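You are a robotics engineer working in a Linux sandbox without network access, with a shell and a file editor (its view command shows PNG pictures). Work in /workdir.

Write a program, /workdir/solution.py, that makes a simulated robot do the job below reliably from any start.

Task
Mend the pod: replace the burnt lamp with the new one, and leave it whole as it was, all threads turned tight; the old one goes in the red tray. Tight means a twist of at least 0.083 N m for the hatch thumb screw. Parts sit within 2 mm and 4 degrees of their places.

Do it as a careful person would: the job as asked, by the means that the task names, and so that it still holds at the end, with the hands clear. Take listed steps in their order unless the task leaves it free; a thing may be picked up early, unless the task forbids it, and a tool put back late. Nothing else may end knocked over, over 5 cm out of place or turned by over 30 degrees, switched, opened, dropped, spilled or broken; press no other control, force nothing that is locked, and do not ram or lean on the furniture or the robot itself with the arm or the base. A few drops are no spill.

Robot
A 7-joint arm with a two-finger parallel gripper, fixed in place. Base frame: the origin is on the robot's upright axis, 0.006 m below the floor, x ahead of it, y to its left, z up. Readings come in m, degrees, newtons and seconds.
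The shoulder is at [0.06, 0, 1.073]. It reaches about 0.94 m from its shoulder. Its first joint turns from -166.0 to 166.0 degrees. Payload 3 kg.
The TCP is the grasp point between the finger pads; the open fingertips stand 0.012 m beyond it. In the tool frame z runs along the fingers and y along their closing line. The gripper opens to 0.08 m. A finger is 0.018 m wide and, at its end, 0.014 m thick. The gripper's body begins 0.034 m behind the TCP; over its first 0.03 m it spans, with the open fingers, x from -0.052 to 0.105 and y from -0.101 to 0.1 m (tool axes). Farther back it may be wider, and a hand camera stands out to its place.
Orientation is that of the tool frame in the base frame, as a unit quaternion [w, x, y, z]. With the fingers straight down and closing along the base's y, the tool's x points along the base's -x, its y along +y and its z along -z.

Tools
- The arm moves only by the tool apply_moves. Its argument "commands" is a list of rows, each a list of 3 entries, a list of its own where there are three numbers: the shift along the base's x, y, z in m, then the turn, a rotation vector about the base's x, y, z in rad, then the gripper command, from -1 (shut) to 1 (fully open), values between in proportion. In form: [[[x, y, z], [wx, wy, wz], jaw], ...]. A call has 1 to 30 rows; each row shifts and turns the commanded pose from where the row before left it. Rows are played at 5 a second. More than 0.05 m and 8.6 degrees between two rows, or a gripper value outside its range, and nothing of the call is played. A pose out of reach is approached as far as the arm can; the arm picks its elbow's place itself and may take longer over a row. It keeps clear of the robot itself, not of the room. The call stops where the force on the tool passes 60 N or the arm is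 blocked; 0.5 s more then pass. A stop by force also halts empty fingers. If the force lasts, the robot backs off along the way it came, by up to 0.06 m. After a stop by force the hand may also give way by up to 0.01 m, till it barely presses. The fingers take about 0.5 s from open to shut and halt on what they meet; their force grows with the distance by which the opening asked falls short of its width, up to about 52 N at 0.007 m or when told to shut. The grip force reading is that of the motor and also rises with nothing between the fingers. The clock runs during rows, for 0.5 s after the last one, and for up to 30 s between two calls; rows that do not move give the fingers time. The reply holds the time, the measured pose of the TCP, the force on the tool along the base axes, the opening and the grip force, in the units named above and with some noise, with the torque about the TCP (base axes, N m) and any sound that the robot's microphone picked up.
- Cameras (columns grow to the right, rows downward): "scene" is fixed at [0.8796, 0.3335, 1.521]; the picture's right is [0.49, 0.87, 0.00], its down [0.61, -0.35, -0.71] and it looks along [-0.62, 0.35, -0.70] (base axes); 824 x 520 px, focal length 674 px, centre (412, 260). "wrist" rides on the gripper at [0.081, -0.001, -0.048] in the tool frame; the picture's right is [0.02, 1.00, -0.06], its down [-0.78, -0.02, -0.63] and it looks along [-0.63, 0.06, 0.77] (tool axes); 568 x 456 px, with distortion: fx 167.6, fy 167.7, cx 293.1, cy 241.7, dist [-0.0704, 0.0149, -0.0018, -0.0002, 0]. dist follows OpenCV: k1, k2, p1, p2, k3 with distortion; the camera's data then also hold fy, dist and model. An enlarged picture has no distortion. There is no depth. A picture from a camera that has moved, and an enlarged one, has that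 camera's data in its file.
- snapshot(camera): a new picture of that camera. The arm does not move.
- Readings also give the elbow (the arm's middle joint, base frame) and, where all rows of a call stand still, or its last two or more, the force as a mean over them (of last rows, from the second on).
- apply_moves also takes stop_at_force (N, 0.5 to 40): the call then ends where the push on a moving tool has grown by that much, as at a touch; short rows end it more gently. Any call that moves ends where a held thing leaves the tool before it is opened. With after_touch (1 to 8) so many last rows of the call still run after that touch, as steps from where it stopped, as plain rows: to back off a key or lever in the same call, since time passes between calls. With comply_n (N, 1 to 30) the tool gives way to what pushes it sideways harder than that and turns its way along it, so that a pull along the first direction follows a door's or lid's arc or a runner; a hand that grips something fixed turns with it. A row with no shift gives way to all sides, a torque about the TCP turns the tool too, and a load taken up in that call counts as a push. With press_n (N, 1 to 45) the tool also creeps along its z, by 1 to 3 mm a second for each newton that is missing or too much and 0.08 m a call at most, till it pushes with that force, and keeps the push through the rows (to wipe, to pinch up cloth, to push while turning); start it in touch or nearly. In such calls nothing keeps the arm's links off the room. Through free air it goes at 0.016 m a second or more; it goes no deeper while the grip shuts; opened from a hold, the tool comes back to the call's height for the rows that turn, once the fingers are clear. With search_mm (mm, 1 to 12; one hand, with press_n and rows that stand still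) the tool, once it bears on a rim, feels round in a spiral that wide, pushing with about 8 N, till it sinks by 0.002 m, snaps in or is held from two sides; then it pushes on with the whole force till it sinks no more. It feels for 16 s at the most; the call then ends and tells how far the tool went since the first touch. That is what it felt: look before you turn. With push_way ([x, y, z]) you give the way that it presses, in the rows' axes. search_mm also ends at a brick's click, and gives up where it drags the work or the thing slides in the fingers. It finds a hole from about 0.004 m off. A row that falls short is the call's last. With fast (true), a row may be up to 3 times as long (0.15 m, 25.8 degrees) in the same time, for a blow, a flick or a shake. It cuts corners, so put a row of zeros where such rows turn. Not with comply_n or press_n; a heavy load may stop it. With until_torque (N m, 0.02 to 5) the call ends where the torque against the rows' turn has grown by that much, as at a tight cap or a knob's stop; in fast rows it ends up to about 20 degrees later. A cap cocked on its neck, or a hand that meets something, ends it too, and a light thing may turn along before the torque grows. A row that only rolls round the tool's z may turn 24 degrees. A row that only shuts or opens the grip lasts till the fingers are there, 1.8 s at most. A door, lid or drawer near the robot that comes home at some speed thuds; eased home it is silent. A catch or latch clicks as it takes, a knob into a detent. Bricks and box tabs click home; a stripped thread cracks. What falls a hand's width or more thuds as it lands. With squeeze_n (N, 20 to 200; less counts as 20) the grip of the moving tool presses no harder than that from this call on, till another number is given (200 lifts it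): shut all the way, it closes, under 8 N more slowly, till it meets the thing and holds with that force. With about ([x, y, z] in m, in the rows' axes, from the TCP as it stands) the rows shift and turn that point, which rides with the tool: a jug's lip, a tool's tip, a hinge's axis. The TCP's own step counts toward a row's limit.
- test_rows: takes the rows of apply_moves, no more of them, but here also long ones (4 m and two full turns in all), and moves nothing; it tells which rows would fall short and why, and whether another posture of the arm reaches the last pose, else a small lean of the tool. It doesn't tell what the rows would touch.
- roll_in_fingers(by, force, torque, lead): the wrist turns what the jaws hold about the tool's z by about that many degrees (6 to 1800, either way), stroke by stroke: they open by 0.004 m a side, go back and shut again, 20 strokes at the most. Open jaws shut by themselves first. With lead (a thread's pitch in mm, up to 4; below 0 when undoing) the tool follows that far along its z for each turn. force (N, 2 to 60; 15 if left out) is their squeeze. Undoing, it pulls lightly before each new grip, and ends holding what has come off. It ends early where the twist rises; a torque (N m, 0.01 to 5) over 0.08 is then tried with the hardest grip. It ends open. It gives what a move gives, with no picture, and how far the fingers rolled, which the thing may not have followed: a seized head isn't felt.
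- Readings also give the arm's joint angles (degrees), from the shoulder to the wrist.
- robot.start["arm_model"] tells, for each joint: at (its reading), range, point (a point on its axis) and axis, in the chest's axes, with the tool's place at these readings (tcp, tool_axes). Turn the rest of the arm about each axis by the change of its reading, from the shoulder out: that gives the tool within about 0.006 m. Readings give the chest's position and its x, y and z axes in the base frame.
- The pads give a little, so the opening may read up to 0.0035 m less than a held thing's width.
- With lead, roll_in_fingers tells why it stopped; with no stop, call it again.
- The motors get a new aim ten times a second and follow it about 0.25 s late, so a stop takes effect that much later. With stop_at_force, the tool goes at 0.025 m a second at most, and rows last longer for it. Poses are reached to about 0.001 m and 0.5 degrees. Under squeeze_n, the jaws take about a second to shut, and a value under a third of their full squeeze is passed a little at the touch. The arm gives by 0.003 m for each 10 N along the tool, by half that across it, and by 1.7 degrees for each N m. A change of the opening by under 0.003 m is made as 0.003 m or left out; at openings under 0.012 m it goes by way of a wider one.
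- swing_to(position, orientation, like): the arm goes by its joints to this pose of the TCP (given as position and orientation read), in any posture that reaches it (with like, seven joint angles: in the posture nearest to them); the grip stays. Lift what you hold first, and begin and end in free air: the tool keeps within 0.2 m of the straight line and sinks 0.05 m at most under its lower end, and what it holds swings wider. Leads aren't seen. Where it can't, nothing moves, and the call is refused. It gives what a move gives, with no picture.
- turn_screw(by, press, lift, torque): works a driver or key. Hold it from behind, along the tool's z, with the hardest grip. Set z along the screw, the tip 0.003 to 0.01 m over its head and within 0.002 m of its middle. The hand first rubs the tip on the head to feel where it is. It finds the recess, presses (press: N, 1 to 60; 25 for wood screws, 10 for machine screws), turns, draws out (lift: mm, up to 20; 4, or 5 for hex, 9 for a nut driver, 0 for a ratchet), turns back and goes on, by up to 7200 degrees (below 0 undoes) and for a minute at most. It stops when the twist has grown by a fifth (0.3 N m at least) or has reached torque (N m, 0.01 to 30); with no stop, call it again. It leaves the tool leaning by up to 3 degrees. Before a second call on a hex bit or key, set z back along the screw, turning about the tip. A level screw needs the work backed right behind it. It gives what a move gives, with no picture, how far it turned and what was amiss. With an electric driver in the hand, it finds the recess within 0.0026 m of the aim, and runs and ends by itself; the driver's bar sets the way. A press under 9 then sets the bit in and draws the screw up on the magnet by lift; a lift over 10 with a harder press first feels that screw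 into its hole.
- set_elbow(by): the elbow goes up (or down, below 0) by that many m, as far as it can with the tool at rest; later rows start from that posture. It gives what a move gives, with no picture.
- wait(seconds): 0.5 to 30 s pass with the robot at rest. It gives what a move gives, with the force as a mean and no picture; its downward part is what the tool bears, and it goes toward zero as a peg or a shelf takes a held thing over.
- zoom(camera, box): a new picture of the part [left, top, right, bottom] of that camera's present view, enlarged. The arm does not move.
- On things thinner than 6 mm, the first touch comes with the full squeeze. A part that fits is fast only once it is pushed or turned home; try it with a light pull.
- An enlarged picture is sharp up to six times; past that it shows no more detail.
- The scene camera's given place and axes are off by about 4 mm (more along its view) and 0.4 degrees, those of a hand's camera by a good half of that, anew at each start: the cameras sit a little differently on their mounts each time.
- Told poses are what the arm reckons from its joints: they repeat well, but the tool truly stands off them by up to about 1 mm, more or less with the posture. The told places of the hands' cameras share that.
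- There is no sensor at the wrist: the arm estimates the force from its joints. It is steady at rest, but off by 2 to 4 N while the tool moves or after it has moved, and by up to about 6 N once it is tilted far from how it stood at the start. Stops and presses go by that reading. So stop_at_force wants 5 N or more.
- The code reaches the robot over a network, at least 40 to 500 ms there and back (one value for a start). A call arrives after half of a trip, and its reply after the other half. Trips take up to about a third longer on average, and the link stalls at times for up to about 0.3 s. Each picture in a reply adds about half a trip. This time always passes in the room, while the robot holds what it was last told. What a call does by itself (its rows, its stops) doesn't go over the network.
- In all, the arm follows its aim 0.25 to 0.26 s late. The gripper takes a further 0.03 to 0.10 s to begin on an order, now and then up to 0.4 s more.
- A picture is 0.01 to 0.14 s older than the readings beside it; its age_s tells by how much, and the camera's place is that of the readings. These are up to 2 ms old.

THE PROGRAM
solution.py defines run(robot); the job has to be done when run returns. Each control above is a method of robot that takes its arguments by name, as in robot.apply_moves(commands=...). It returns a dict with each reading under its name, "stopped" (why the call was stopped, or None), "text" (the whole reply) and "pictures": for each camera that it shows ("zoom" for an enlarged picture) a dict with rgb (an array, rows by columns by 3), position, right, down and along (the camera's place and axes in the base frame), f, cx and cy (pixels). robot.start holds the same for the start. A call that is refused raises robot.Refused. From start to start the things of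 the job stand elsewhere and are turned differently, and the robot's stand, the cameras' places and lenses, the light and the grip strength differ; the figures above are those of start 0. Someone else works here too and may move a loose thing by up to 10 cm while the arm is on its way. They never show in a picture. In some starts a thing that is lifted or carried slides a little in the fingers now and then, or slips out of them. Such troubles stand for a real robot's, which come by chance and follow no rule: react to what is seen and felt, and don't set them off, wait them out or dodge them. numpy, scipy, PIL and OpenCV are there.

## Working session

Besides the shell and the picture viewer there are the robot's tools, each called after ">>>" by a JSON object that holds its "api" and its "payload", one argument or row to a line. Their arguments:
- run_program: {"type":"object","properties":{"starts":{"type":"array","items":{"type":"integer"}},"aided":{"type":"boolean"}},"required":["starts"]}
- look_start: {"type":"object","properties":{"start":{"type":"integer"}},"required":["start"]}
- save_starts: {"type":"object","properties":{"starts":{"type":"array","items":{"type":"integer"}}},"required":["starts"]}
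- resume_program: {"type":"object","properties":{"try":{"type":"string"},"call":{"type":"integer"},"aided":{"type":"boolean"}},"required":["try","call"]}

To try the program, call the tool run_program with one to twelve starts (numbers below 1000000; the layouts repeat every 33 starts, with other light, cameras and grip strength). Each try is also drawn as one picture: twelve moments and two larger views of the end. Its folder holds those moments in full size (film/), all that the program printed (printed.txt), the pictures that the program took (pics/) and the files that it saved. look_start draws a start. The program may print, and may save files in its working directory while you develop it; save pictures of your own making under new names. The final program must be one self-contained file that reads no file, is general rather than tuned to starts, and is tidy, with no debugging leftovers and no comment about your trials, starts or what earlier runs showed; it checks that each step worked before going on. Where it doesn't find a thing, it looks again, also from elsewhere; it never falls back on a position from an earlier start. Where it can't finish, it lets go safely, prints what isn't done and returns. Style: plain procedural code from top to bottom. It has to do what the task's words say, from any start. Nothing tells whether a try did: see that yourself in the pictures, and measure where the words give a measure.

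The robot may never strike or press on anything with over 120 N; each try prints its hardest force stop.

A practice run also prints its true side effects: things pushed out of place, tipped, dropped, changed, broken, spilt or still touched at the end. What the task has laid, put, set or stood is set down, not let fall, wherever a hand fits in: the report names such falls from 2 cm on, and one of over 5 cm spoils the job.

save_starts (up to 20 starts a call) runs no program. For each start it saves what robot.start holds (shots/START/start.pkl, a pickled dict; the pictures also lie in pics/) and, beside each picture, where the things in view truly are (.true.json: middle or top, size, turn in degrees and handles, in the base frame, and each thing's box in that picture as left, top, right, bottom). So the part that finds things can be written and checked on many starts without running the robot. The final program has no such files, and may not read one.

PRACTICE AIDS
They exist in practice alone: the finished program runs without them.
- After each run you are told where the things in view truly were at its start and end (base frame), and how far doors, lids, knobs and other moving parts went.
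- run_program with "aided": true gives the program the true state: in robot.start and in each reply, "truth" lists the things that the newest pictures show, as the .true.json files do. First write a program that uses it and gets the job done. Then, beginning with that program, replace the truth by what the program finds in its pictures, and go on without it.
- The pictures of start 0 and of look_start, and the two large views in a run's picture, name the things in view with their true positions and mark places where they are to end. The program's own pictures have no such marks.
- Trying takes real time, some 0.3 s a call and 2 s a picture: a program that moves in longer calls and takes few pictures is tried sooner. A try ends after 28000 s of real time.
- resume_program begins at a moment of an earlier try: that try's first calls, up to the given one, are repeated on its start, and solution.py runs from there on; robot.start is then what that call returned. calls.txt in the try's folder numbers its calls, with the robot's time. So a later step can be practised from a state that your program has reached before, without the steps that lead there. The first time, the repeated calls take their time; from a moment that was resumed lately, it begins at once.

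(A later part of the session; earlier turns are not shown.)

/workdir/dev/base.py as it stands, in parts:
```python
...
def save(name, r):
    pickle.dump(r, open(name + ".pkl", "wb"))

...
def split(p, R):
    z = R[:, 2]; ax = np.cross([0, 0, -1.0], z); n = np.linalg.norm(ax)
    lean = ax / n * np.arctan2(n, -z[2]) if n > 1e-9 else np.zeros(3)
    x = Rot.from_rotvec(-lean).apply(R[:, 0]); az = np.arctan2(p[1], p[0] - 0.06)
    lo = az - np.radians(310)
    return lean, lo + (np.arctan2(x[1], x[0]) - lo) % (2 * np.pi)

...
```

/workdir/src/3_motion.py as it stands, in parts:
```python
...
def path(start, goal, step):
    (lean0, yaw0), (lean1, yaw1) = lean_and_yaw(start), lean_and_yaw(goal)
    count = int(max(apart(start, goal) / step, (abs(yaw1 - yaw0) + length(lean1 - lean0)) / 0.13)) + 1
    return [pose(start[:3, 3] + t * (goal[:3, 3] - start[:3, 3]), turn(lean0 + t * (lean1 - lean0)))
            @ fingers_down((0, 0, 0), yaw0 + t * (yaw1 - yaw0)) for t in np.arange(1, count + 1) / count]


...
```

```bash
cd /workdir && cp solution.py final_candidate_1.py; ls runs/050_start5000 runs/050_start5000/film; ls runs/050_start5000/pics | tail -60 | tr '\n' ' '; tail -30 runs/050_start5000/calls.txt | tr '\n' ';'; echo; grep -h -o "stopped: the [^']*" runs/*/log.txt runs/*/printed.txt | sed 's/[0-9.]\+/N/g' | sort | uniq -c | sort -rn | head -20
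```

```text
runs/050_start5000:
calls.txt
film
film.png
pics
printed.txt
solution.py

runs/050_start5000/film:
00_0s.png
01_13s.png
02_34s.png
03_61s.png
04_78s.png
05_169s.png
06_274s.png
07_323s.png
08_383s.png
09_482s.png
10_602s.png
11_741s.png
179_zoom.json 179_zoom.png 181_zoom.json 181_zoom.png 183_zoom.json 183_zoom.png 197_zoom.json 197_zoom.png 198_zoom.json 198_zoom.png 204_zoom.json 204_zoom.png 217_wrist.json 217_wrist.png 219_zoom.json 219_zoom.png 221_zoom.json 221_zoom.png 224_zoom.json 224_zoom.png 226_zoom.json 226_zoom.png 228_zoom.json 228_zoom.png 230_zoom.json 230_zoom.png 232_zoom.json 232_zoom.png 245_zoom.json 245_zoom.png 247_zoom.json 247_zoom.png 248_zoom.json 248_zoom.png 265_zoom.json 265_zoom.png 267_zoom.json 267_zoom.png 269_zoom.json 269_zoom.png 272_zoom.json 272_zoom.png 285_zoom.json 285_zoom.png 296_zoom.json 296_zoom.png 307_zoom.json 307_zoom.png 309_zoom.json 309_zoom.png 311_zoom.json 311_zoom.png 313_zoom.json 313_zoom.png 315_zoom.json 315_zoom.png 317_zoom.json 317_zoom.png 326_zoom.json 326_zoom.png 272 695.9 s apply_moves;273 697.7 s apply_moves;274 700.3 s apply_moves;275 700.4 s zoom;276 701.5 s apply_moves;277 701.6 s zoom;278 703.7 s apply_moves;279 703.8 s zoom;280 704.9 s apply_moves;281 704.9 s zoom;282 706.1 s apply_moves;283 706.2 s zoom;284 707.2 s apply_moves;285 707.3 s zoom;286 709.1 s apply_moves;287 710.3 s apply_moves;288 711.7 s apply_moves;289 713.7 s apply_moves;290 714.9 s apply_moves;291 716.0 s apply_moves;292 718.0 s apply_moves;293 718.1 s zoom;294 719.9 s apply_moves;295 721.1 s apply_moves;296 722.2 s apply_moves;297 723.4 s apply_moves;298 724.6 s apply_moves;299 727.0 s apply_moves;300 738.8 s roll_in_fingers;301 740.6 s apply_moves;
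    173 stopped: the twist at the wrist rose to the torque asked for
      9 stopped: the jaws are shut, and hold nothing
```

```bash
cd /workdir && cmp solution.py final_candidate_1.py && cmp solution.py runs/050_start5000/solution.py && echo same; cat runs/050_start5000/pics/224_zoom.json; echo; grep -n -E "snapshot|zoom" runs/050_start5000/calls.txt | sed -n '25,70p' | cut -d: -f2 | tr '\n' ';'; echo; ls runs/050_start5000/pics/*.png | wc -l; grep -c -E "snapshot|zoom" runs/050_start5000/calls.txt
```

```text
same
{"position": [0.3556, 0.711, 0.9108], "right": [-0.2249, -0.9742, 0.0207], "down": [-0.7636, 0.1894, 0.6174], "along": [-0.6053, 0.1231, -0.7864], "f": 285.1, "cx": 296.9, "cy": 298.3, "age_s": 0.042}
84 273.9 s zoom;96 291.3 s zoom;97 291.4 s zoom;99 294.2 s zoom;108 308.8 s zoom;110 313.3 s zoom;112 318.9 s snapshot;114 322.6 s zoom;115 322.8 s zoom;136 350.5 s snapshot;146 367.2 s snapshot;148 369.8 s zoom;150 374.3 s zoom;151 376.1 s snapshot;153 382.8 s snapshot;155 385.3 s zoom;157 389.8 s zoom;159 394.7 s zoom;172 415.4 s zoom;173 415.6 s zoom;179 422.0 s zoom;191 442.0 s snapshot;193 444.5 s zoom;195 449.0 s zoom;197 456.7 s zoom;199 458.6 s zoom;201 461.6 s zoom;203 466.1 s zoom;205 469.3 s zoom;217 487.2 s zoom;219 489.9 s zoom;220 490.0 s zoom;236 516.7 s zoom;238 519.7 s zoom;240 524.2 s zoom;243 531.5 s zoom;254 610.9 s zoom;264 683.0 s zoom;275 700.4 s zoom;277 701.6 s zoom;279 703.8 s zoom;281 704.9 s zoom;283 706.2 s zoom;285 707.3 s zoom;293 718.1 s zoom;
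71
69
```

```bash
cd /workdir && cat > dev/chk.py <<'EOF'
import sys,glob,os
from PIL import Image, ImageDraw
ds=sorted(glob.glob('/workdir/runs/'+sys.argv[1]))
W=250
out=Image.new('RGB',(6*W,4*W))
for i,d in enumerate(ds):
    ps=sorted(glob.glob(d+'/pics/*.png'),key=lambda p:int(os.path.basename(p).split('_')[0]))
    k=max(j for j,p in enumerate(ps) if p.endswith('wrist.png'))
    a=Image.open(ps[min(k+3,len(ps)-1)]).convert('RGB'); w,h=a.size
    a=a.crop((w*.15,h*.2,w*.85,h*.9)).resize((W,W))
    b=Image.open(ps[-1]).convert('RGB').resize((W,W))
    x,y=(i%3)*2*W,(i//3)*W
    out.paste(a,(x,y)); out.paste(b,(x+W,y))
    ImageDraw.Draw(out).text((x+3,y+3),d.split('start')[-1],fill=(255,255,0))
out.save('/workdir/pics/chk_%s.png'%sys.argv[1].strip('*'))
EOF
python dev/chk.py '050*'; ls pics/chk*
```

```text
pics/chk_050.png
```

View /workdir/pics/chk_050.png

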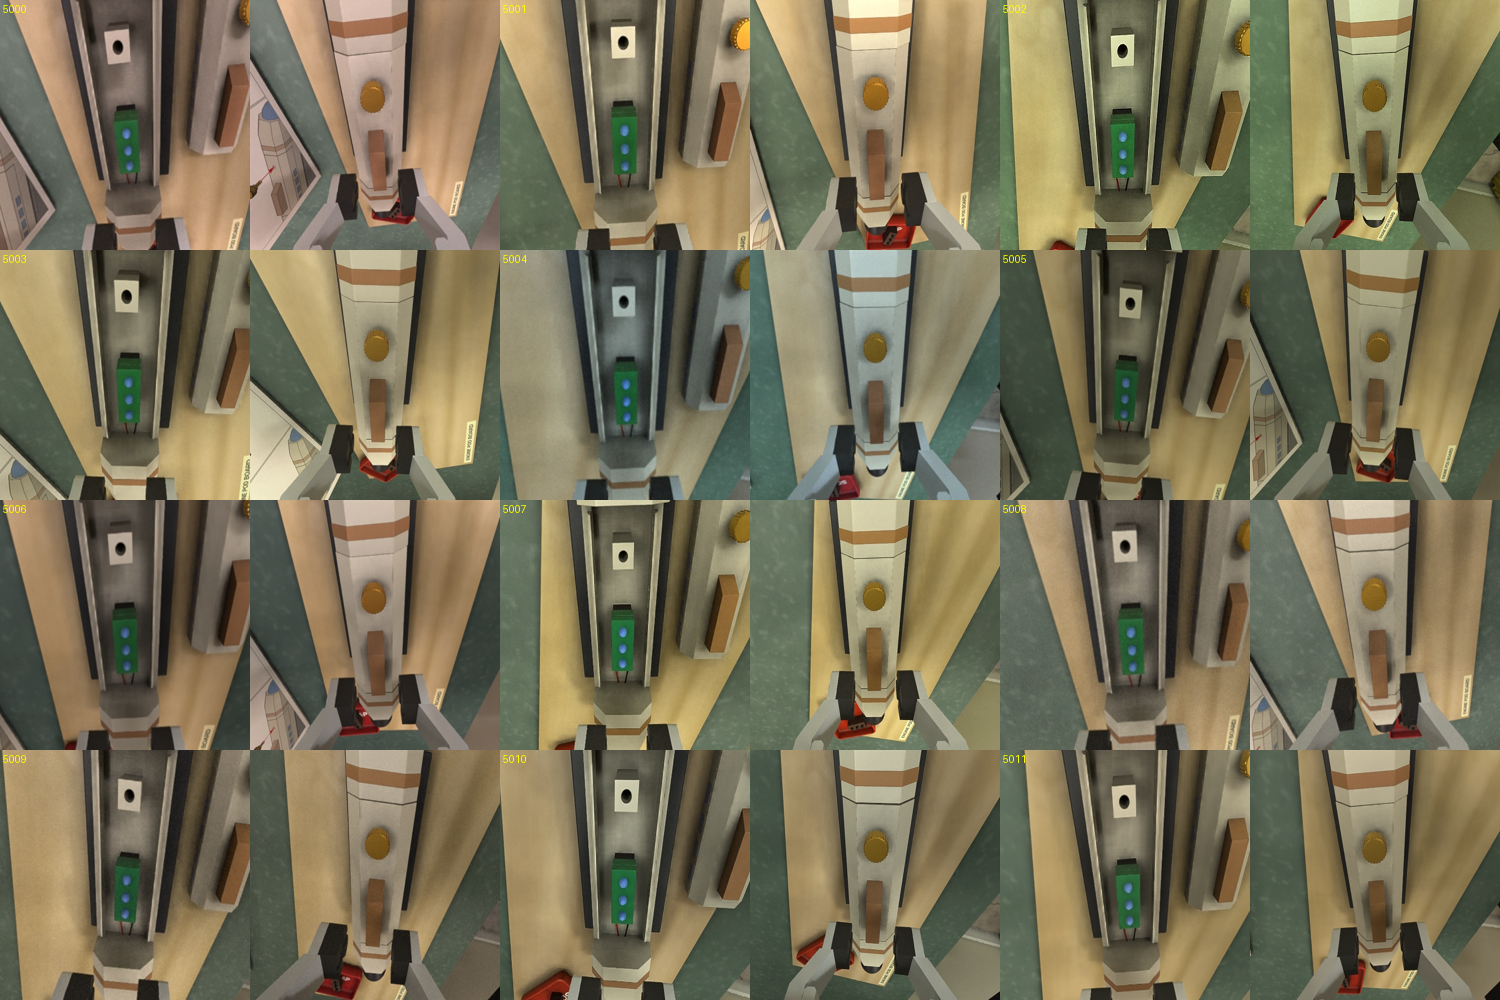

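>>> {"api": "run_program", "payload": {
  "starts": [5012,5013,5014,5015,5016,5017,5018,5019,5020,5021,5022]
}}

```text
start 5012: the program ran to its end; ended at 708 s after 304 calls; force stops 0; side effects: none; picture: runs/051_start5012/film.png
truly, at the start (base frame, m): pod hatch middle [0.317, 0.747, 0.808], turned -13.0 degrees; new lamp middle [0.557, 0.582, 0.738], turned -123.0 degrees; hatch thumb screw middle [0.354, 0.739, 0.815], turned -1.0 degrees; red tray top [0.118, 0.771, 0.744], turned -125.0 degrees
truly, at the end (base frame, m): pod hatch middle [0.318, 0.746, 0.808], turned -14.0 degrees; hatch thumb screw middle [0.355, 0.737, 0.814], turned 79.0 degrees; burnt lamp middle [0.117, 0.772, 0.75], turned -40.0 degrees; red tray top [0.118, 0.771, 0.744], turned -125.0 degrees; engine pod middle [0.314, 0.747, 0.777], turned -14.0 degrees; engine pod board middle [0.34, 0.727, 0.743], turned 1.0 degrees; engine pod leaflet middle [0.394, 1.001, 0.864], turned -5.0 degrees; red tray middle [0.118, 0.771, 0.748], turned -125.0 degrees
The pod is mended.

start 5013: the program ran to its end; ended at 779 s after 303 calls; force stops 0; side effects: none; picture: runs/051_start5013/film.png
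truly, at the start (base frame, m): pod hatch middle [0.635, 0.303, 0.815], turned -36.0 degrees; new lamp middle [0.762, 0.1, 0.754], turned 55.0 degrees; hatch thumb screw middle [0.665, 0.281, 0.822], turned -156.0 degrees; red tray top [0.488, 0.491, 0.752], turned 81.0 degrees; engine pod middle [0.631, 0.306, 0.784], turned -36.0 degrees; engine pod board middle [0.635, 0.277, 0.751], turned -50.0 degrees; red tray middle [0.488, 0.491, 0.755], turned 81.0 degrees
truly, at the end (base frame, m): pod hatch middle [0.635, 0.303, 0.815], turned -37.0 degrees; hatch thumb screw middle [0.664, 0.28, 0.821], turned 36.0 degrees; burnt lamp middle [0.488, 0.49, 0.758], turned -30.0 degrees; red tray top [0.488, 0.491, 0.752], turned 81.0 degrees; engine pod middle [0.631, 0.305, 0.784], turned -37.0 degrees; engine pod board middle [0.635, 0.277, 0.751], turned -50.0 degrees; engine pod leaflet middle [0.827, 0.551, 0.871], turned -55.0 degrees; red tray middle [0.488, 0.491, 0.755], turned 81.0 degrees
The pod is mended.

start 5014: the program ran to its end; ended at 927 s after 341 calls; force stops 0; side effects: none; picture: runs/051_start5014/film.png
truly, at the start (base frame, m): pod hatch middle [0.228, 0.664, 0.816], turned -2.0 degrees; new lamp middle [0.379, 0.591, 0.757], turned 36.0 degrees; hatch thumb screw middle [0.265, 0.663, 0.824], turned -13.0 degrees; red tray top [-0.014, 0.692, 0.754], turned -157.0 degrees; red tray middle [-0.014, 0.692, 0.758], turned -157.0 degrees
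truly, at the end (base frame, m): pod hatch middle [0.23, 0.668, 0.816], turned -3.0 degrees; hatch thumb screw middle [0.267, 0.666, 0.822], turned 1.0 degrees; burnt lamp middle [-0.013, 0.696, 0.761], turned 30.0 degrees; red tray top [-0.013, 0.697, 0.754], turned -157.0 degrees; engine pod middle [0.225, 0.668, 0.786], turned -3.0 degrees; engine pod board middle [0.239, 0.663, 0.753], turned 4.0 degrees; red tray middle [-0.013, 0.697, 0.758], turned -157.0 degrees; engine pod leaflet middle [0.102, 0.97, 0.874], turned 11.0 degrees
The pod is mended.

start 5015: the program ran to its end; ended at 804 s after 324 calls; force stops 0; side effects: none; picture: runs/051_start5015/film.png
truly, at the start (base frame, m): pod hatch middle [0.25, 0.728, 0.82], turned -6.0 degrees; new lamp middle [0.465, 0.667, 0.758], turned -140.0 degrees; hatch thumb screw middle [0.288, 0.724, 0.826], turned -6.0 degrees; red tray top [-0.011, 0.739, 0.756], turned -170.0 degrees; red tray middle [-0.011, 0.739, 0.76], turned -170.0 degrees
truly, at the end (base frame, m): pod hatch middle [0.251, 0.726, 0.82], turned -7.0 degrees; hatch thumb screw middle [0.288, 0.721, 0.826], turned 50.0 degrees; burnt lamp middle [-0.011, 0.739, 0.762], turned -30.0 degrees; red tray top [-0.011, 0.739, 0.756], turned -170.0 degrees; engine pod middle [0.246, 0.726, 0.789], turned -7.0 degrees; engine pod board middle [0.244, 0.734, 0.754], turned 6.0 degrees; engine pod leaflet middle [0.118, 1.013, 0.875], turned 18.0 degrees; red tray middle [-0.011, 0.739, 0.76], turned -170.0 degrees
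The pod is mended.

start 5016: the program ran to its end; ended at 893 s after 348 calls; force stops 0; side effects: none; picture: runs/051_start5016/film.png
truly, at the start (base frame, m): pod hatch middle [0.322, 0.677, 0.82], turned -4.0 degrees; new lamp middle [0.517, 0.602, 0.76], turned 35.0 degrees; hatch thumb screw middle [0.359, 0.674, 0.827], turned 3.0 degrees; red tray top [0.088, 0.696, 0.758], turned -167.0 degrees; engine pod middle [0.318, 0.677, 0.79], turned -4.0 degrees; red tray middle [0.088, 0.696, 0.762], turned -167.0 degrees; engine pod board middle [0.308, 0.663, 0.757], turned -3.0 degrees
truly, at the end (base frame, m): pod hatch middle [0.324, 0.675, 0.82], turned -6.0 degrees; hatch thumb screw middle [0.361, 0.671, 0.826], turned 162.0 degrees; burnt lamp middle [0.088, 0.696, 0.764], turned 40.0 degrees; red tray top [0.088, 0.696, 0.758], turned -167.0 degrees; engine pod middle [0.32, 0.675, 0.79], turned -6.0 degrees; engine pod board middle [0.308, 0.663, 0.757], turned -3.0 degrees; engine pod leaflet middle [0.415, 0.958, 0.878], turned 13.0 degrees; red tray middle [0.088, 0.696, 0.762], turned -167.0 degrees
The pod is mended.

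start 5017: the program ran to its end; ended at 912 s after 360 calls; force stops 0; side effects: none; picture: runs/051_start5017/film.png
truly, at the start (base frame, m): pod hatch middle [0.225, 0.686, 0.818], turned -12.0 degrees; new lamp middle [0.372, 0.694, 0.755], turned 135.0 degrees; hatch thumb screw middle [0.262, 0.678, 0.824], turned -12.0 degrees; red tray top [-0.01, 0.717, 0.753], turned -101.0 degrees
truly, at the end (base frame, m): pod hatch middle [0.224, 0.686, 0.818], turned -13.0 degrees; hatch thumb screw middle [0.262, 0.677, 0.824], turned 85.0 degrees; burnt lamp middle [-0.01, 0.718, 0.759], turned -40.0 degrees; red tray top [-0.011, 0.718, 0.753], turned -101.0 degrees; engine pod middle [0.22, 0.686, 0.787], turned -13.0 degrees; engine pod board middle [0.211, 0.673, 0.751], turned 2.0 degrees; engine pod leaflet middle [0.186, 0.967, 0.873], turned 13.0 degrees; red tray middle [-0.011, 0.718, 0.757], turned -101.0 degrees
The pod is mended.

start 5018: the program ran to its end; ended at 893 s after 352 calls; force stops 0; side effects: none; picture: runs/051_start5018/film.png
truly, at the start (base frame, m): pod hatch middle [0.695, 0.448, 0.818], turned -60.0 degrees; new lamp middle [0.794, 0.222, 0.757], turned 138.0 degrees; hatch thumb screw middle [0.714, 0.415, 0.825], turned 154.0 degrees; red tray top [0.529, 0.618, 0.754], turned -13.0 degrees
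truly, at the end (base frame, m): pod hatch middle [0.696, 0.446, 0.818], turned -61.0 degrees; hatch thumb screw middle [0.714, 0.413, 0.824], turned 25.0 degrees; burnt lamp middle [0.53, 0.618, 0.761], turned -70.0 degrees; red tray top [0.531, 0.62, 0.754], turned -13.0 degrees; engine pod middle [0.694, 0.45, 0.787], turned -61.0 degrees; engine pod board middle [0.68, 0.452, 0.753], turned -41.0 degrees; red tray middle [0.531, 0.62, 0.758], turned -13.0 degrees; engine pod leaflet middle [0.961, 0.646, 0.874], turned -26.0 degrees
The pod is mended.

start 5019: the program ran to its end; ended at 783 s after 296 calls; force stops 0; side effects: none; picture: runs/051_start5019/film.png
truly, at the start (base frame, m): pod hatch middle [0.593, 0.46, 0.816], turned -63.0 degrees; new lamp middle [0.751, 0.298, 0.756], turned -153.0 degrees; hatch thumb screw middle [0.61, 0.427, 0.823], turned -80.0 degrees; red tray top [0.412, 0.661, 0.754], turned 135.0 degrees
truly, at the end (base frame, m): pod hatch middle [0.593, 0.46, 0.816], turned -63.0 degrees; hatch thumb screw middle [0.61, 0.426, 0.823], turned 57.0 degrees; burnt lamp middle [0.411, 0.662, 0.76], turned -60.0 degrees; red tray top [0.413, 0.661, 0.754], turned 135.0 degrees; engine pod middle [0.591, 0.464, 0.786], turned -63.0 degrees; engine pod board middle [0.562, 0.446, 0.753], turned -46.0 degrees; engine pod leaflet middle [0.729, 0.706, 0.873], turned -66.0 degrees; red tray middle [0.413, 0.661, 0.758], turned 135.0 degrees
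The pod is mended.

start 5020: the program ran to its end; ended at 815 s after 305 calls; force stops 0; side effects: none; picture: runs/051_start5020/film.png
truly, at the start (base frame, m): pod hatch middle [0.306, 0.699, 0.823], turned -23.0 degrees; new lamp middle [0.505, 0.597, 0.761], turned -76.0 degrees; hatch thumb screw middle [0.341, 0.684, 0.829], turned -23.0 degrees; red tray top [0.096, 0.772, 0.759], turned 20.0 degrees
truly, at the end (base frame, m): pod hatch middle [0.307, 0.699, 0.823], turned -24.0 degrees; hatch thumb screw middle [0.342, 0.683, 0.829], turned 117.0 degrees; burnt lamp middle [0.097, 0.774, 0.765], turned 30.0 degrees; red tray top [0.097, 0.775, 0.759], turned 20.0 degrees; engine pod middle [0.304, 0.701, 0.792], turned -24.0 degrees; engine pod board middle [0.318, 0.699, 0.757], turned -6.0 degrees; engine pod leaflet middle [0.378, 0.928, 0.879], turned -7.0 degrees; red tray middle [0.097, 0.775, 0.763], turned 20.0 degrees
The pod is mended.

start 5021: the program ran to its end; ended at 796 s after 312 calls; force stops 0; side effects: none; picture: runs/051_start5021/film.png
truly, at the start (base frame, m): pod hatch middle [0.332, 0.693, 0.829], turned -3.0 degrees; new lamp middle [0.47, 0.559, 0.756], turned 119.0 degrees; hatch thumb screw middle [0.371, 0.691, 0.836], turned 168.0 degrees; red tray top [0.08, 0.742, 0.763], turned -10.0 degrees
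truly, at the end (base frame, m): pod hatch middle [0.332, 0.691, 0.829], turned -5.0 degrees; hatch thumb screw middle [0.371, 0.687, 0.835], turned -4.0 degrees; burnt lamp middle [0.079, 0.742, 0.77], turned -60.0 degrees; red tray top [0.079, 0.742, 0.763], turned -10.0 degrees; engine pod middle [0.328, 0.691, 0.797], turned -5.0 degrees; engine pod board middle [0.347, 0.696, 0.762], turned -3.0 degrees; red tray middle [0.079, 0.742, 0.767], turned -10.0 degrees; engine pod leaflet middle [0.349, 1.036, 0.882], turned 8.0 degrees
The pod is mended.

start 5022: the program ran to its end; ended at 816 s after 323 calls; force stops 0; side effects: none; picture: runs/051_start5022/film.png
truly, at the start (base frame, m): pod hatch middle [0.247, 0.672, 0.819], turned -18.0 degrees; new lamp middle [0.372, 0.549, 0.758], turned 159.0 degrees; hatch thumb screw middle [0.283, 0.661, 0.826], turned 177.0 degrees; red tray top [-0.015, 0.719, 0.755], turned 137.0 degrees; engine pod middle [0.243, 0.674, 0.788], turned -18.0 degrees; engine pod board middle [0.227, 0.658, 0.754], turned -3.0 degrees
truly, at the end (base frame, m): pod hatch middle [0.248, 0.674, 0.819], turned -19.0 degrees; hatch thumb screw middle [0.285, 0.662, 0.825], turned -47.0 degrees; burnt lamp middle [-0.014, 0.72, 0.762], turned -10.0 degrees; red tray top [-0.014, 0.721, 0.755], turned 137.0 degrees; engine pod middle [0.244, 0.675, 0.788], turned -19.0 degrees; engine pod board middle [0.228, 0.66, 0.754], turned -3.0 degrees; engine pod leaflet middle [0.184, 0.946, 0.876], turned 1.0 degrees; red tray middle [-0.014, 0.721, 0.759], turned 137.0 degrees
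The pod is mended.
```

>>> {"api": "run_program", "payload": {
  "starts": [5023,5024,5025,5026,5027,5028,5029,5030,5031,5032]
}}

```text
start 5023: the program ran to its end; ended at 799 s after 302 calls; force stops 0; side effects: none; picture: runs/052_start5023/film.png
truly, at the start (base frame, m): pod hatch middle [0.637, 0.428, 0.823], turned -42.0 degrees; new lamp middle [0.711, 0.161, 0.754], turned -109.0 degrees; hatch thumb screw middle [0.664, 0.404, 0.83], turned -86.0 degrees; red tray top [0.505, 0.591, 0.762], turned 13.0 degrees; engine pod middle [0.634, 0.431, 0.793], turned -42.0 degrees; engine pod board middle [0.628, 0.42, 0.76], turned -40.0 degrees
truly, at the end (base frame, m): pod hatch middle [0.639, 0.426, 0.823], turned -42.0 degrees; hatch thumb screw middle [0.665, 0.401, 0.829], turned -25.0 degrees; burnt lamp middle [0.507, 0.592, 0.768], turned -20.0 degrees; red tray top [0.508, 0.592, 0.762], turned 14.0 degrees; engine pod middle [0.635, 0.429, 0.793], turned -42.0 degrees; engine pod board middle [0.631, 0.42, 0.76], turned -40.0 degrees; engine pod leaflet middle [0.83, 0.636, 0.881], turned -57.0 degrees; red tray middle [0.508, 0.592, 0.765], turned 14.0 degrees
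The pod is mended.

start 5024: the program ran to its end; ended at 804 s after 305 calls; force stops 0; side effects: none; picture: runs/052_start5024/film.png
truly, at the start (base frame, m): pod hatch middle [0.272, 0.67, 0.809], turned 9.0 degrees; new lamp middle [0.427, 0.523, 0.742], turned -1.0 degrees; hatch thumb screw middle [0.308, 0.676, 0.816], turned 48.0 degrees; red tray top [0.013, 0.676, 0.748], turned 75.0 degrees
truly, at the end (base frame, m): pod hatch middle [0.271, 0.669, 0.809], turned 9.0 degrees; hatch thumb screw middle [0.307, 0.674, 0.815], turned -180.0 degrees; burnt lamp middle [0.011, 0.674, 0.754], turned -10.0 degrees; red tray top [0.011, 0.676, 0.748], turned 75.0 degrees; engine pod middle [0.267, 0.668, 0.779], turned 8.0 degrees; engine pod board middle [0.242, 0.651, 0.747], turned 2.0 degrees; red tray middle [0.011, 0.676, 0.752], turned 75.0 degrees; engine pod leaflet middle [0.148, 0.983, 0.868], turned -2.0 degrees
The pod is mended.

start 5025: the program ran to its end; ended at 774 s after 296 calls; force stops 0; side effects: none; picture: runs/052_start5025/film.png
truly, at the start (base frame, m): pod hatch middle [0.364, 0.716, 0.821], turned 14.0 degrees; new lamp middle [0.53, 0.573, 0.761], turned 75.0 degrees; hatch thumb screw middle [0.4, 0.725, 0.828], turned -173.0 degrees; red tray top [0.171, 0.751, 0.759], turned 137.0 degrees
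truly, at the end (base frame, m): pod hatch middle [0.368, 0.713, 0.821], turned 9.0 degrees; hatch thumb screw middle [0.405, 0.72, 0.827], turned 159.0 degrees; burnt lamp middle [0.169, 0.751, 0.765], turned 10.0 degrees; red tray top [0.171, 0.753, 0.759], turned 137.0 degrees; engine pod middle [0.364, 0.713, 0.791], turned 10.0 degrees; engine pod board middle [0.375, 0.691, 0.757], turned -3.0 degrees; engine pod leaflet middle [0.289, 0.955, 0.878], turned -8.0 degrees; red tray middle [0.171, 0.753, 0.763], turned 137.0 degrees
The pod is mended.

start 5026: the program ran to its end; ended at 851 s after 314 calls; force stops 0; side effects: none; picture: runs/052_start5026/film.png
truly, at the start (base frame, m): pod hatch middle [0.38, 0.625, 0.815], turned 3.0 degrees; new lamp middle [0.567, 0.468, 0.746], turned 43.0 degrees; hatch thumb screw middle [0.417, 0.627, 0.823], turned 9.0 degrees; red tray top [0.167, 0.709, 0.753], turned -157.0 degrees; engine pod middle [0.375, 0.625, 0.785], turned 3.0 degrees; red tray middle [0.167, 0.709, 0.757], turned -157.0 degrees; engine pod board middle [0.379, 0.627, 0.751], turned -6.0 degrees
truly, at the end (base frame, m): pod hatch middle [0.379, 0.626, 0.815], turned 3.0 degrees; hatch thumb screw middle [0.416, 0.628, 0.821], turned 64.0 degrees; burnt lamp middle [0.164, 0.71, 0.759], turned 10.0 degrees; red tray top [0.166, 0.711, 0.753], turned -157.0 degrees; engine pod middle [0.375, 0.626, 0.785], turned 3.0 degrees; engine pod board middle [0.378, 0.628, 0.751], turned -6.0 degrees; red tray middle [0.166, 0.711, 0.757], turned -157.0 degrees; engine pod leaflet middle [0.301, 0.934, 0.873], turned -10.0 degrees
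The pod is mended.

start 5027: the program ran to its end; ended at 701 s after 306 calls; force stops 0; side effects: none; picture: runs/052_start5027/film.png
truly, at the start (base frame, m): pod hatch middle [0.38, 0.537, 0.825], turned -37.0 degrees; new lamp middle [0.556, 0.313, 0.762], turned 97.0 degrees; hatch thumb screw middle [0.411, 0.514, 0.832], turned -159.0 degrees; red tray top [0.237, 0.726, 0.76], turned -154.0 degrees; red tray middle [0.237, 0.726, 0.764], turned -154.0 degrees; engine pod middle [0.377, 0.539, 0.794], turned -37.0 degrees; engine pod board middle [0.362, 0.511, 0.758], turned -46.0 degrees
truly, at the end (base frame, m): pod hatch middle [0.381, 0.536, 0.825], turned -38.0 degrees; hatch thumb screw middle [0.411, 0.512, 0.831], turned -63.0 degrees; burnt lamp middle [0.236, 0.727, 0.767], turned -30.0 degrees; engine pod middle [0.377, 0.538, 0.794], turned -38.0 degrees; engine pod board middle [0.363, 0.512, 0.758], turned -46.0 degrees; engine pod leaflet middle [0.622, 0.717, 0.88], turned -40.0 degrees; red tray middle [0.237, 0.727, 0.764], turned -154.0 degrees
The pod is mended.

start 5028: the program ran to its end; ended at 861 s after 348 calls; force stops 0; side effects: none; picture: runs/052_start5028/film.png
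truly, at the start (base frame, m): pod hatch middle [0.631, 0.42, 0.81], turned -42.0 degrees; new lamp middle [0.716, 0.242, 0.749], turned -162.0 degrees; hatch thumb screw middle [0.659, 0.395, 0.817], turned -120.0 degrees; red tray top [0.458, 0.585, 0.746], turned 50.0 degrees
truly, at the end (base frame, m): pod hatch middle [0.633, 0.42, 0.81], turned -43.0 degrees; hatch thumb screw middle [0.66, 0.394, 0.816], turned 105.0 degrees; burnt lamp middle [0.459, 0.585, 0.753], turned -80.0 degrees; red tray top [0.459, 0.586, 0.746], turned 50.0 degrees; engine pod middle [0.629, 0.423, 0.779], turned -43.0 degrees; engine pod board middle [0.631, 0.403, 0.745], turned -39.0 degrees; engine pod leaflet middle [0.84, 0.62, 0.866], turned -23.0 degrees; red tray middle [0.459, 0.586, 0.75], turned 50.0 degrees
The pod is mended.

start 5029: the program ran to its end; ended at 860 s after 323 calls; force stops 0; side effects: none; picture: runs/052_start5029/film.png
truly, at the start (base frame, m): pod hatch middle [0.265, 0.674, 0.823], turned 20.0 degrees; new lamp middle [0.517, 0.643, 0.762], turned -11.0 degrees; hatch thumb screw middle [0.301, 0.687, 0.829], turned 177.0 degrees; red tray top [0.036, 0.701, 0.76], turned -75.0 degrees; engine pod middle [0.261, 0.673, 0.792], turned 20.0 degrees; engine pod board middle [0.279, 0.673, 0.758], turned 7.0 degrees; red tray middle [0.036, 0.701, 0.764], turned -75.0 degrees
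truly, at the end (base frame, m): pod hatch middle [0.266, 0.676, 0.823], turned 20.0 degrees; hatch thumb screw middle [0.301, 0.688, 0.829], turned 77.0 degrees; burnt lamp middle [0.037, 0.702, 0.766], turned 20.0 degrees; red tray top [0.037, 0.702, 0.76], turned -75.0 degrees; engine pod middle [0.261, 0.674, 0.792], turned 20.0 degrees; engine pod board middle [0.279, 0.673, 0.758], turned 7.0 degrees; engine pod leaflet middle [0.27, 0.944, 0.879], turned 17.0 degrees; red tray middle [0.037, 0.702, 0.764], turned -75.0 degrees
The pod is mended.

start 5030: the program ran to its end; ended at 860 s after 322 calls; force stops 0; side effects: none; picture: runs/052_start5030/film.png
truly, at the start (base frame, m): pod hatch middle [0.324, 0.753, 0.823], turned -10.0 degrees; new lamp middle [0.51, 0.615, 0.752], turned 1.0 degrees; hatch thumb screw middle [0.362, 0.746, 0.829], turned -10.0 degrees; red tray top [0.042, 0.782, 0.759], turned 93.0 degrees
truly, at the end (base frame, m): pod hatch middle [0.331, 0.754, 0.823], turned -15.0 degrees; hatch thumb screw middle [0.368, 0.744, 0.829], turned 166.0 degrees; burnt lamp middle [0.045, 0.785, 0.765], turned -10.0 degrees; red tray top [0.044, 0.787, 0.759], turned 94.0 degrees; engine pod middle [0.327, 0.754, 0.792], turned -14.0 degrees; engine pod board middle [0.307, 0.76, 0.758], turned 3.0 degrees; engine pod leaflet middle [0.377, 1.04, 0.878], turned 5.0 degrees; red tray middle [0.044, 0.787, 0.763], turned 94.0 degrees
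The pod is mended.

start 5031: the program ran to its end; ended at 965 s after 347 calls; force stops 0; side effects: none; picture: runs/052_start5031/film.png
truly, at the start (base frame, m): pod hatch middle [0.765, 0.363, 0.812], turned -55.0 degrees; new lamp middle [0.888, 0.12, 0.751], turned -10.0 degrees; hatch thumb screw middle [0.786, 0.332, 0.818], turned -55.0 degrees; red tray top [0.622, 0.536, 0.749], turned -14.0 degrees; engine pod middle [0.763, 0.367, 0.781], turned -55.0 degrees; engine pod board middle [0.752, 0.363, 0.747], turned -42.0 degrees
truly, at the end (base frame, m): pod hatch middle [0.765, 0.361, 0.812], turned -58.0 degrees; hatch thumb screw middle [0.785, 0.329, 0.818], turned 16.0 degrees; burnt lamp middle [0.623, 0.537, 0.755], turned 0.0 degrees; red tray top [0.623, 0.537, 0.749], turned -14.0 degrees; engine pod middle [0.762, 0.365, 0.781], turned -58.0 degrees; engine pod board middle [0.753, 0.364, 0.747], turned -42.0 degrees; red tray middle [0.623, 0.537, 0.752], turned -14.0 degrees; engine pod leaflet middle [1.045, 0.525, 0.868], turned -60.0 degrees
The pod is mended.

start 5032: the program ran to its end; ended at 787 s after 300 calls; force stops 1, the hardest at 60 N; side effects: none; picture: runs/052_start5032/film.png
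truly, at the start (base frame, m): pod hatch middle [0.674, 0.397, 0.816], turned -67.0 degrees; new lamp middle [0.77, 0.188, 0.756], turned 85.0 degrees; hatch thumb screw middle [0.689, 0.362, 0.823], turned 39.0 degrees; red tray top [0.559, 0.595, 0.754], turned -137.0 degrees; engine pod middle [0.673, 0.401, 0.786], turned -67.0 degrees; engine pod board middle [0.687, 0.397, 0.752], turned -47.0 degrees
truly, at the end (base frame, m): pod hatch middle [0.676, 0.395, 0.816], turned -67.0 degrees; hatch thumb screw middle [0.69, 0.361, 0.822], turned -1.0 degrees; burnt lamp middle [0.56, 0.597, 0.76], turned -90.0 degrees; red tray top [0.56, 0.595, 0.754], turned -137.0 degrees; engine pod middle [0.673, 0.399, 0.786], turned -67.0 degrees; engine pod board middle [0.688, 0.397, 0.752], turned -47.0 degrees; engine pod leaflet middle [0.861, 0.603, 0.873], turned -49.0 degrees; red tray middle [0.56, 0.595, 0.758], turned -137.0 degrees
The pod is mended.
```

```bash
cd /workdir && python dev/chk.py '051*'; python dev/chk.py '052*'; cmp solution.py runs/052_start5032/solution.py && echo same; for d in runs/05[012]_*; do echo -n "${d##*start}:$(grep -c snapshot $d/calls.txt)/$(grep -c zoom $d/calls.txt)/$(grep -c roll $d/calls.txt) "; done; echo; tail -25 solution.py
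```

```text
same
5000:11/58/5 5001:13/62/6 5002:11/60/7 5003:11/59/6 5004:13/63/7 5005:11/60/7 5006:11/58/5 5007:11/60/7 5008:15/67/5 5009:11/60/7 5010:18/73/5 5011:11/58/5 5012:11/58/5 5013:11/58/5 5014:13/62/6 5015:11/60/7 5016:13/63/7 5017:13/63/7 5018:11/67/7 5019:11/58/5 5020:11/59/6 5021:11/59/6 5022:11/60/7 5023:11/59/6 5024:12/58/5 5025:11/58/5 5026:11/59/6 5027:11/58/5 5028:13/63/7 5029:11/60/7 5030:11/62/6 5031:13/63/7 5032:11/58/5 


def run(robot):
    JOB.clear()
    JOB.update(robot=robot, reading=robot.start, heard="", jaw=1.0, size=1.0, mount=np.eye(4),
               clutter=np.zeros((0, 3)))
    JOB["shoulder"] = np.add(robot.start["chest position"], robot.start["arm_model"]["point"][1])
    JOB["wrist middle"] = np.mean(robot.start["arm_model"]["range"][6])
    JOB["aim"] = hand()
    JOB["lens"] = snapshot("wrist")
    steps = [("bring the arm to the front", square_arm),
             ("find the pod", survey),
             ("undo the thumb screw", undo_screw),
             ("take the hatch off", take_hatch_off),
             ("put the burnt lamp in the red tray", scrap_burnt_lamp),
             ("fit the new lamp", fit_new_lamp),
             ("put the hatch back", put_hatch_back),
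             ("tighten the thumb screw", tighten_screw)]
    try:
        while steps and steps[0][1]():
            steps.pop(0)
    except robot.Refused as refusal:
        print("The robot refused a call:", refusal)
    stand_clear()
    print("Not done: " + "; ".join(name for name, _ in steps) if steps else "The pod is mended.")
```

View /workdir/pics/chk_051.png

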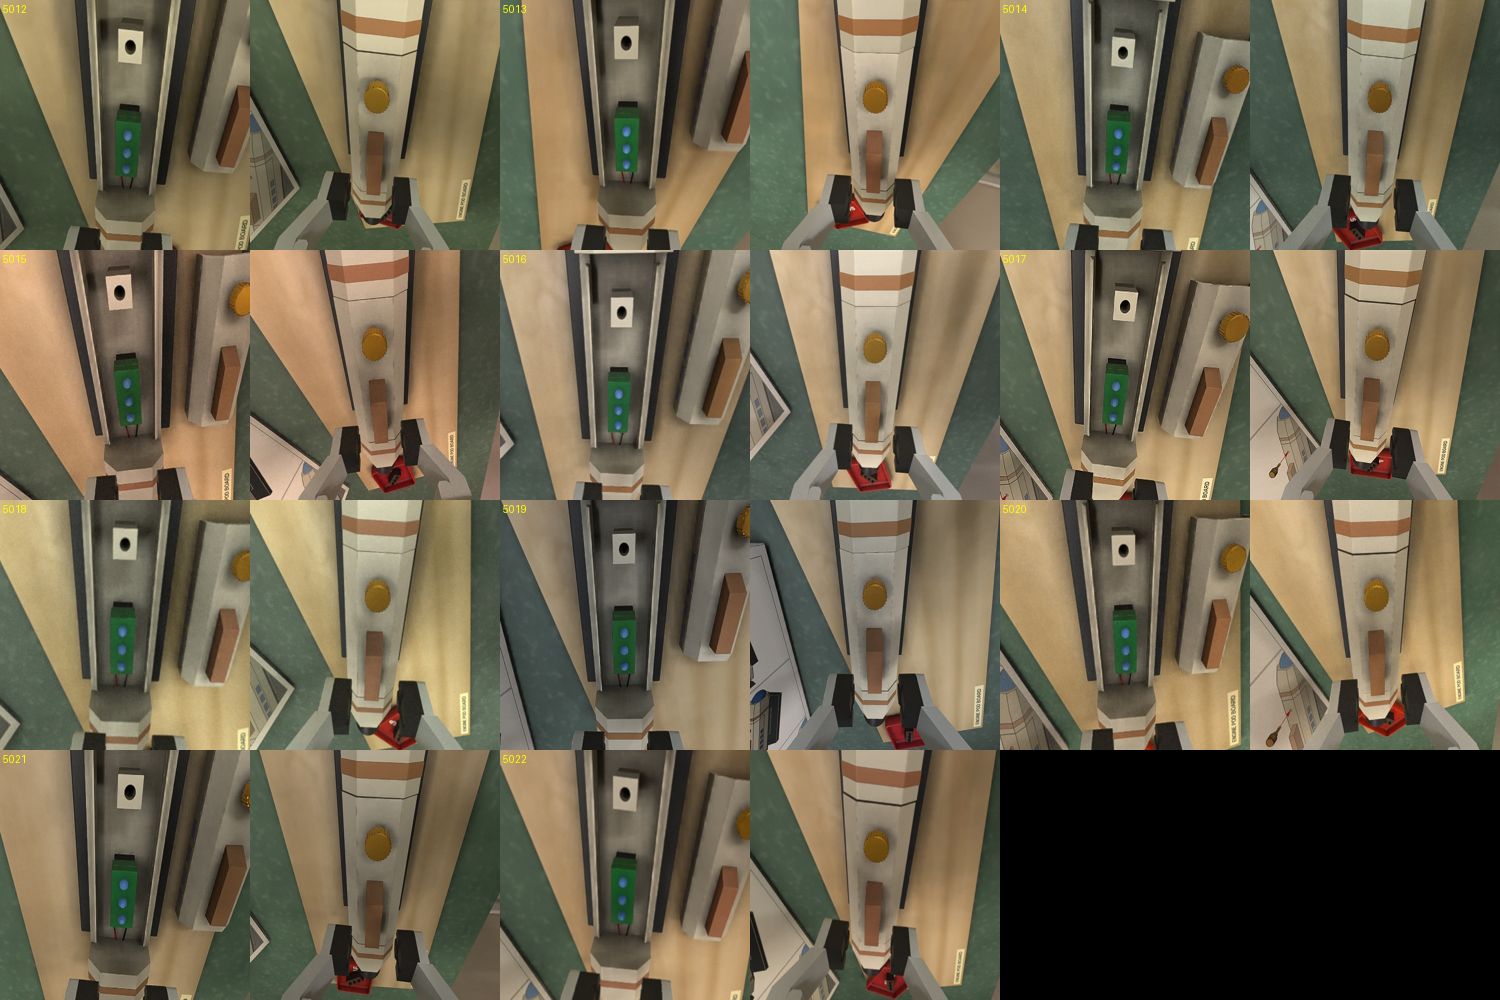

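View /workdir/pics/chk_052.png

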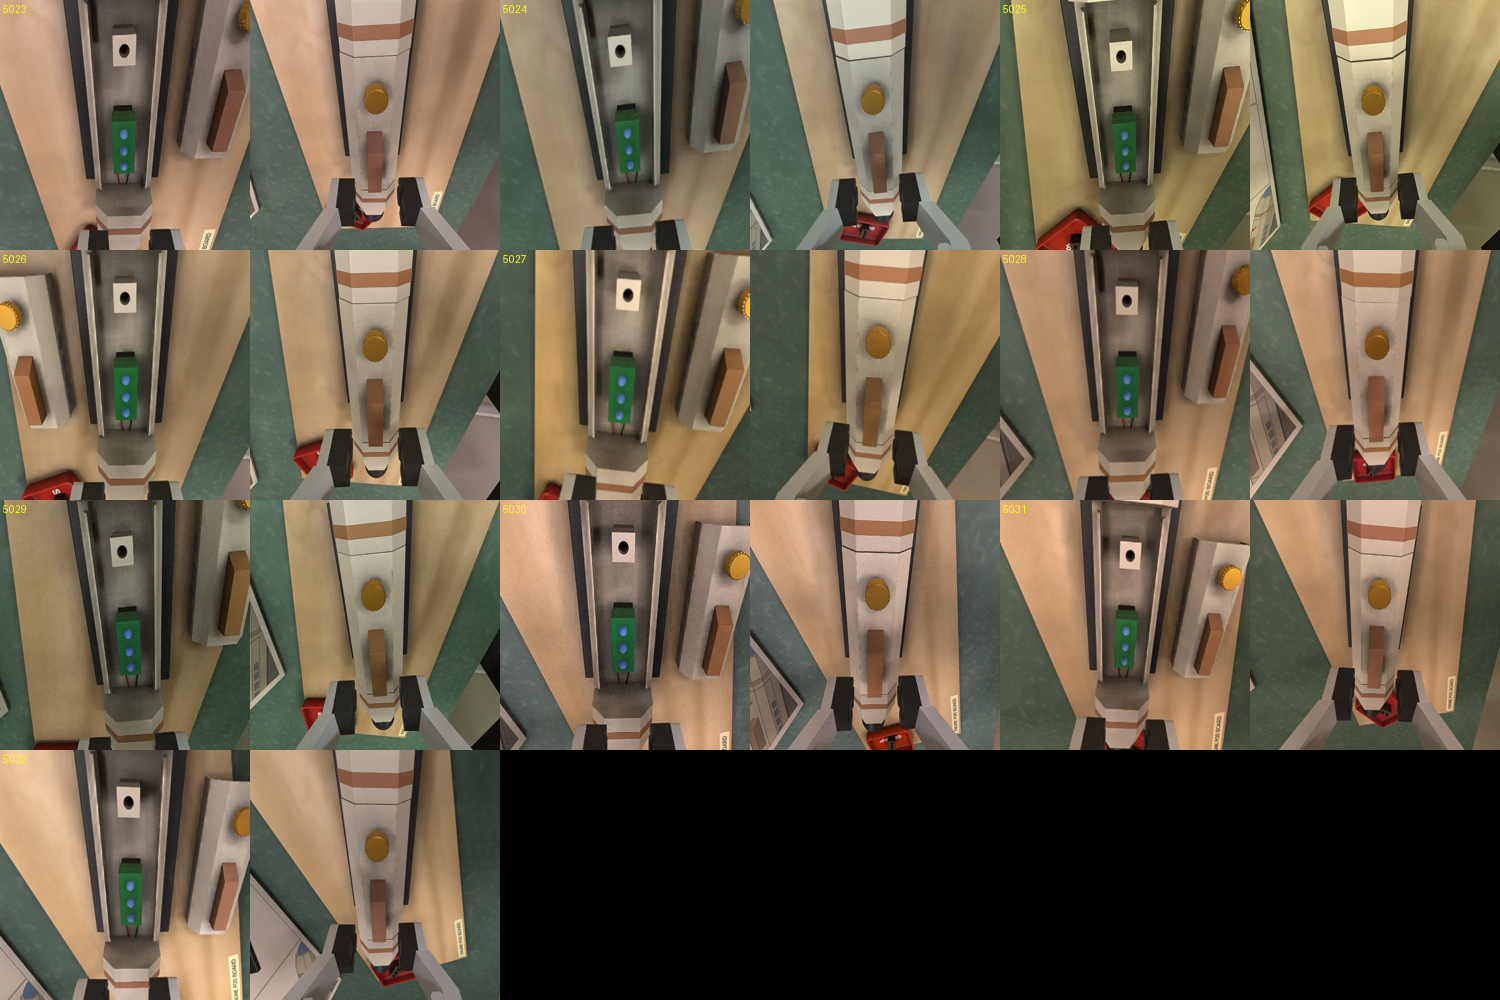

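```bash
cd /workdir && cat > dev/seq.py <<'EOF'
import sys,glob,os
from PIL import Image, ImageDraw
d,a,b=sys.argv[1],int(sys.argv[2]),int(sys.argv[3])
ps=sorted(glob.glob('/workdir/runs/'+d+'/pics/*.png'),key=lambda p:int(os.path.basename(p).split('_')[0]))[a:b]
W=200; n=8
out=Image.new('RGB',(n*W,((len(ps)+n-1)//n)*W))
for i,p in enumerate(ps):
    out.paste(Image.open(p).convert('RGB').resize((W,W)),((i%n)*W,(i//n)*W))
    ImageDraw.Draw(out).text(((i%n)*W+3,(i//n)*W+3),os.path.basename(p)[:-4],fill=(255,0,255))
out.save('/workdir/pics/seq_%s.png'%d)
EOF
python dev/seq.py 050_start5008 20 -10; python dev/seq.py 050_start5010 20 -10; python dev/seq.py 051_start5018 18 -10; python dev/seq.py 052_start5030 18 -10
```

```text
(no output)
```

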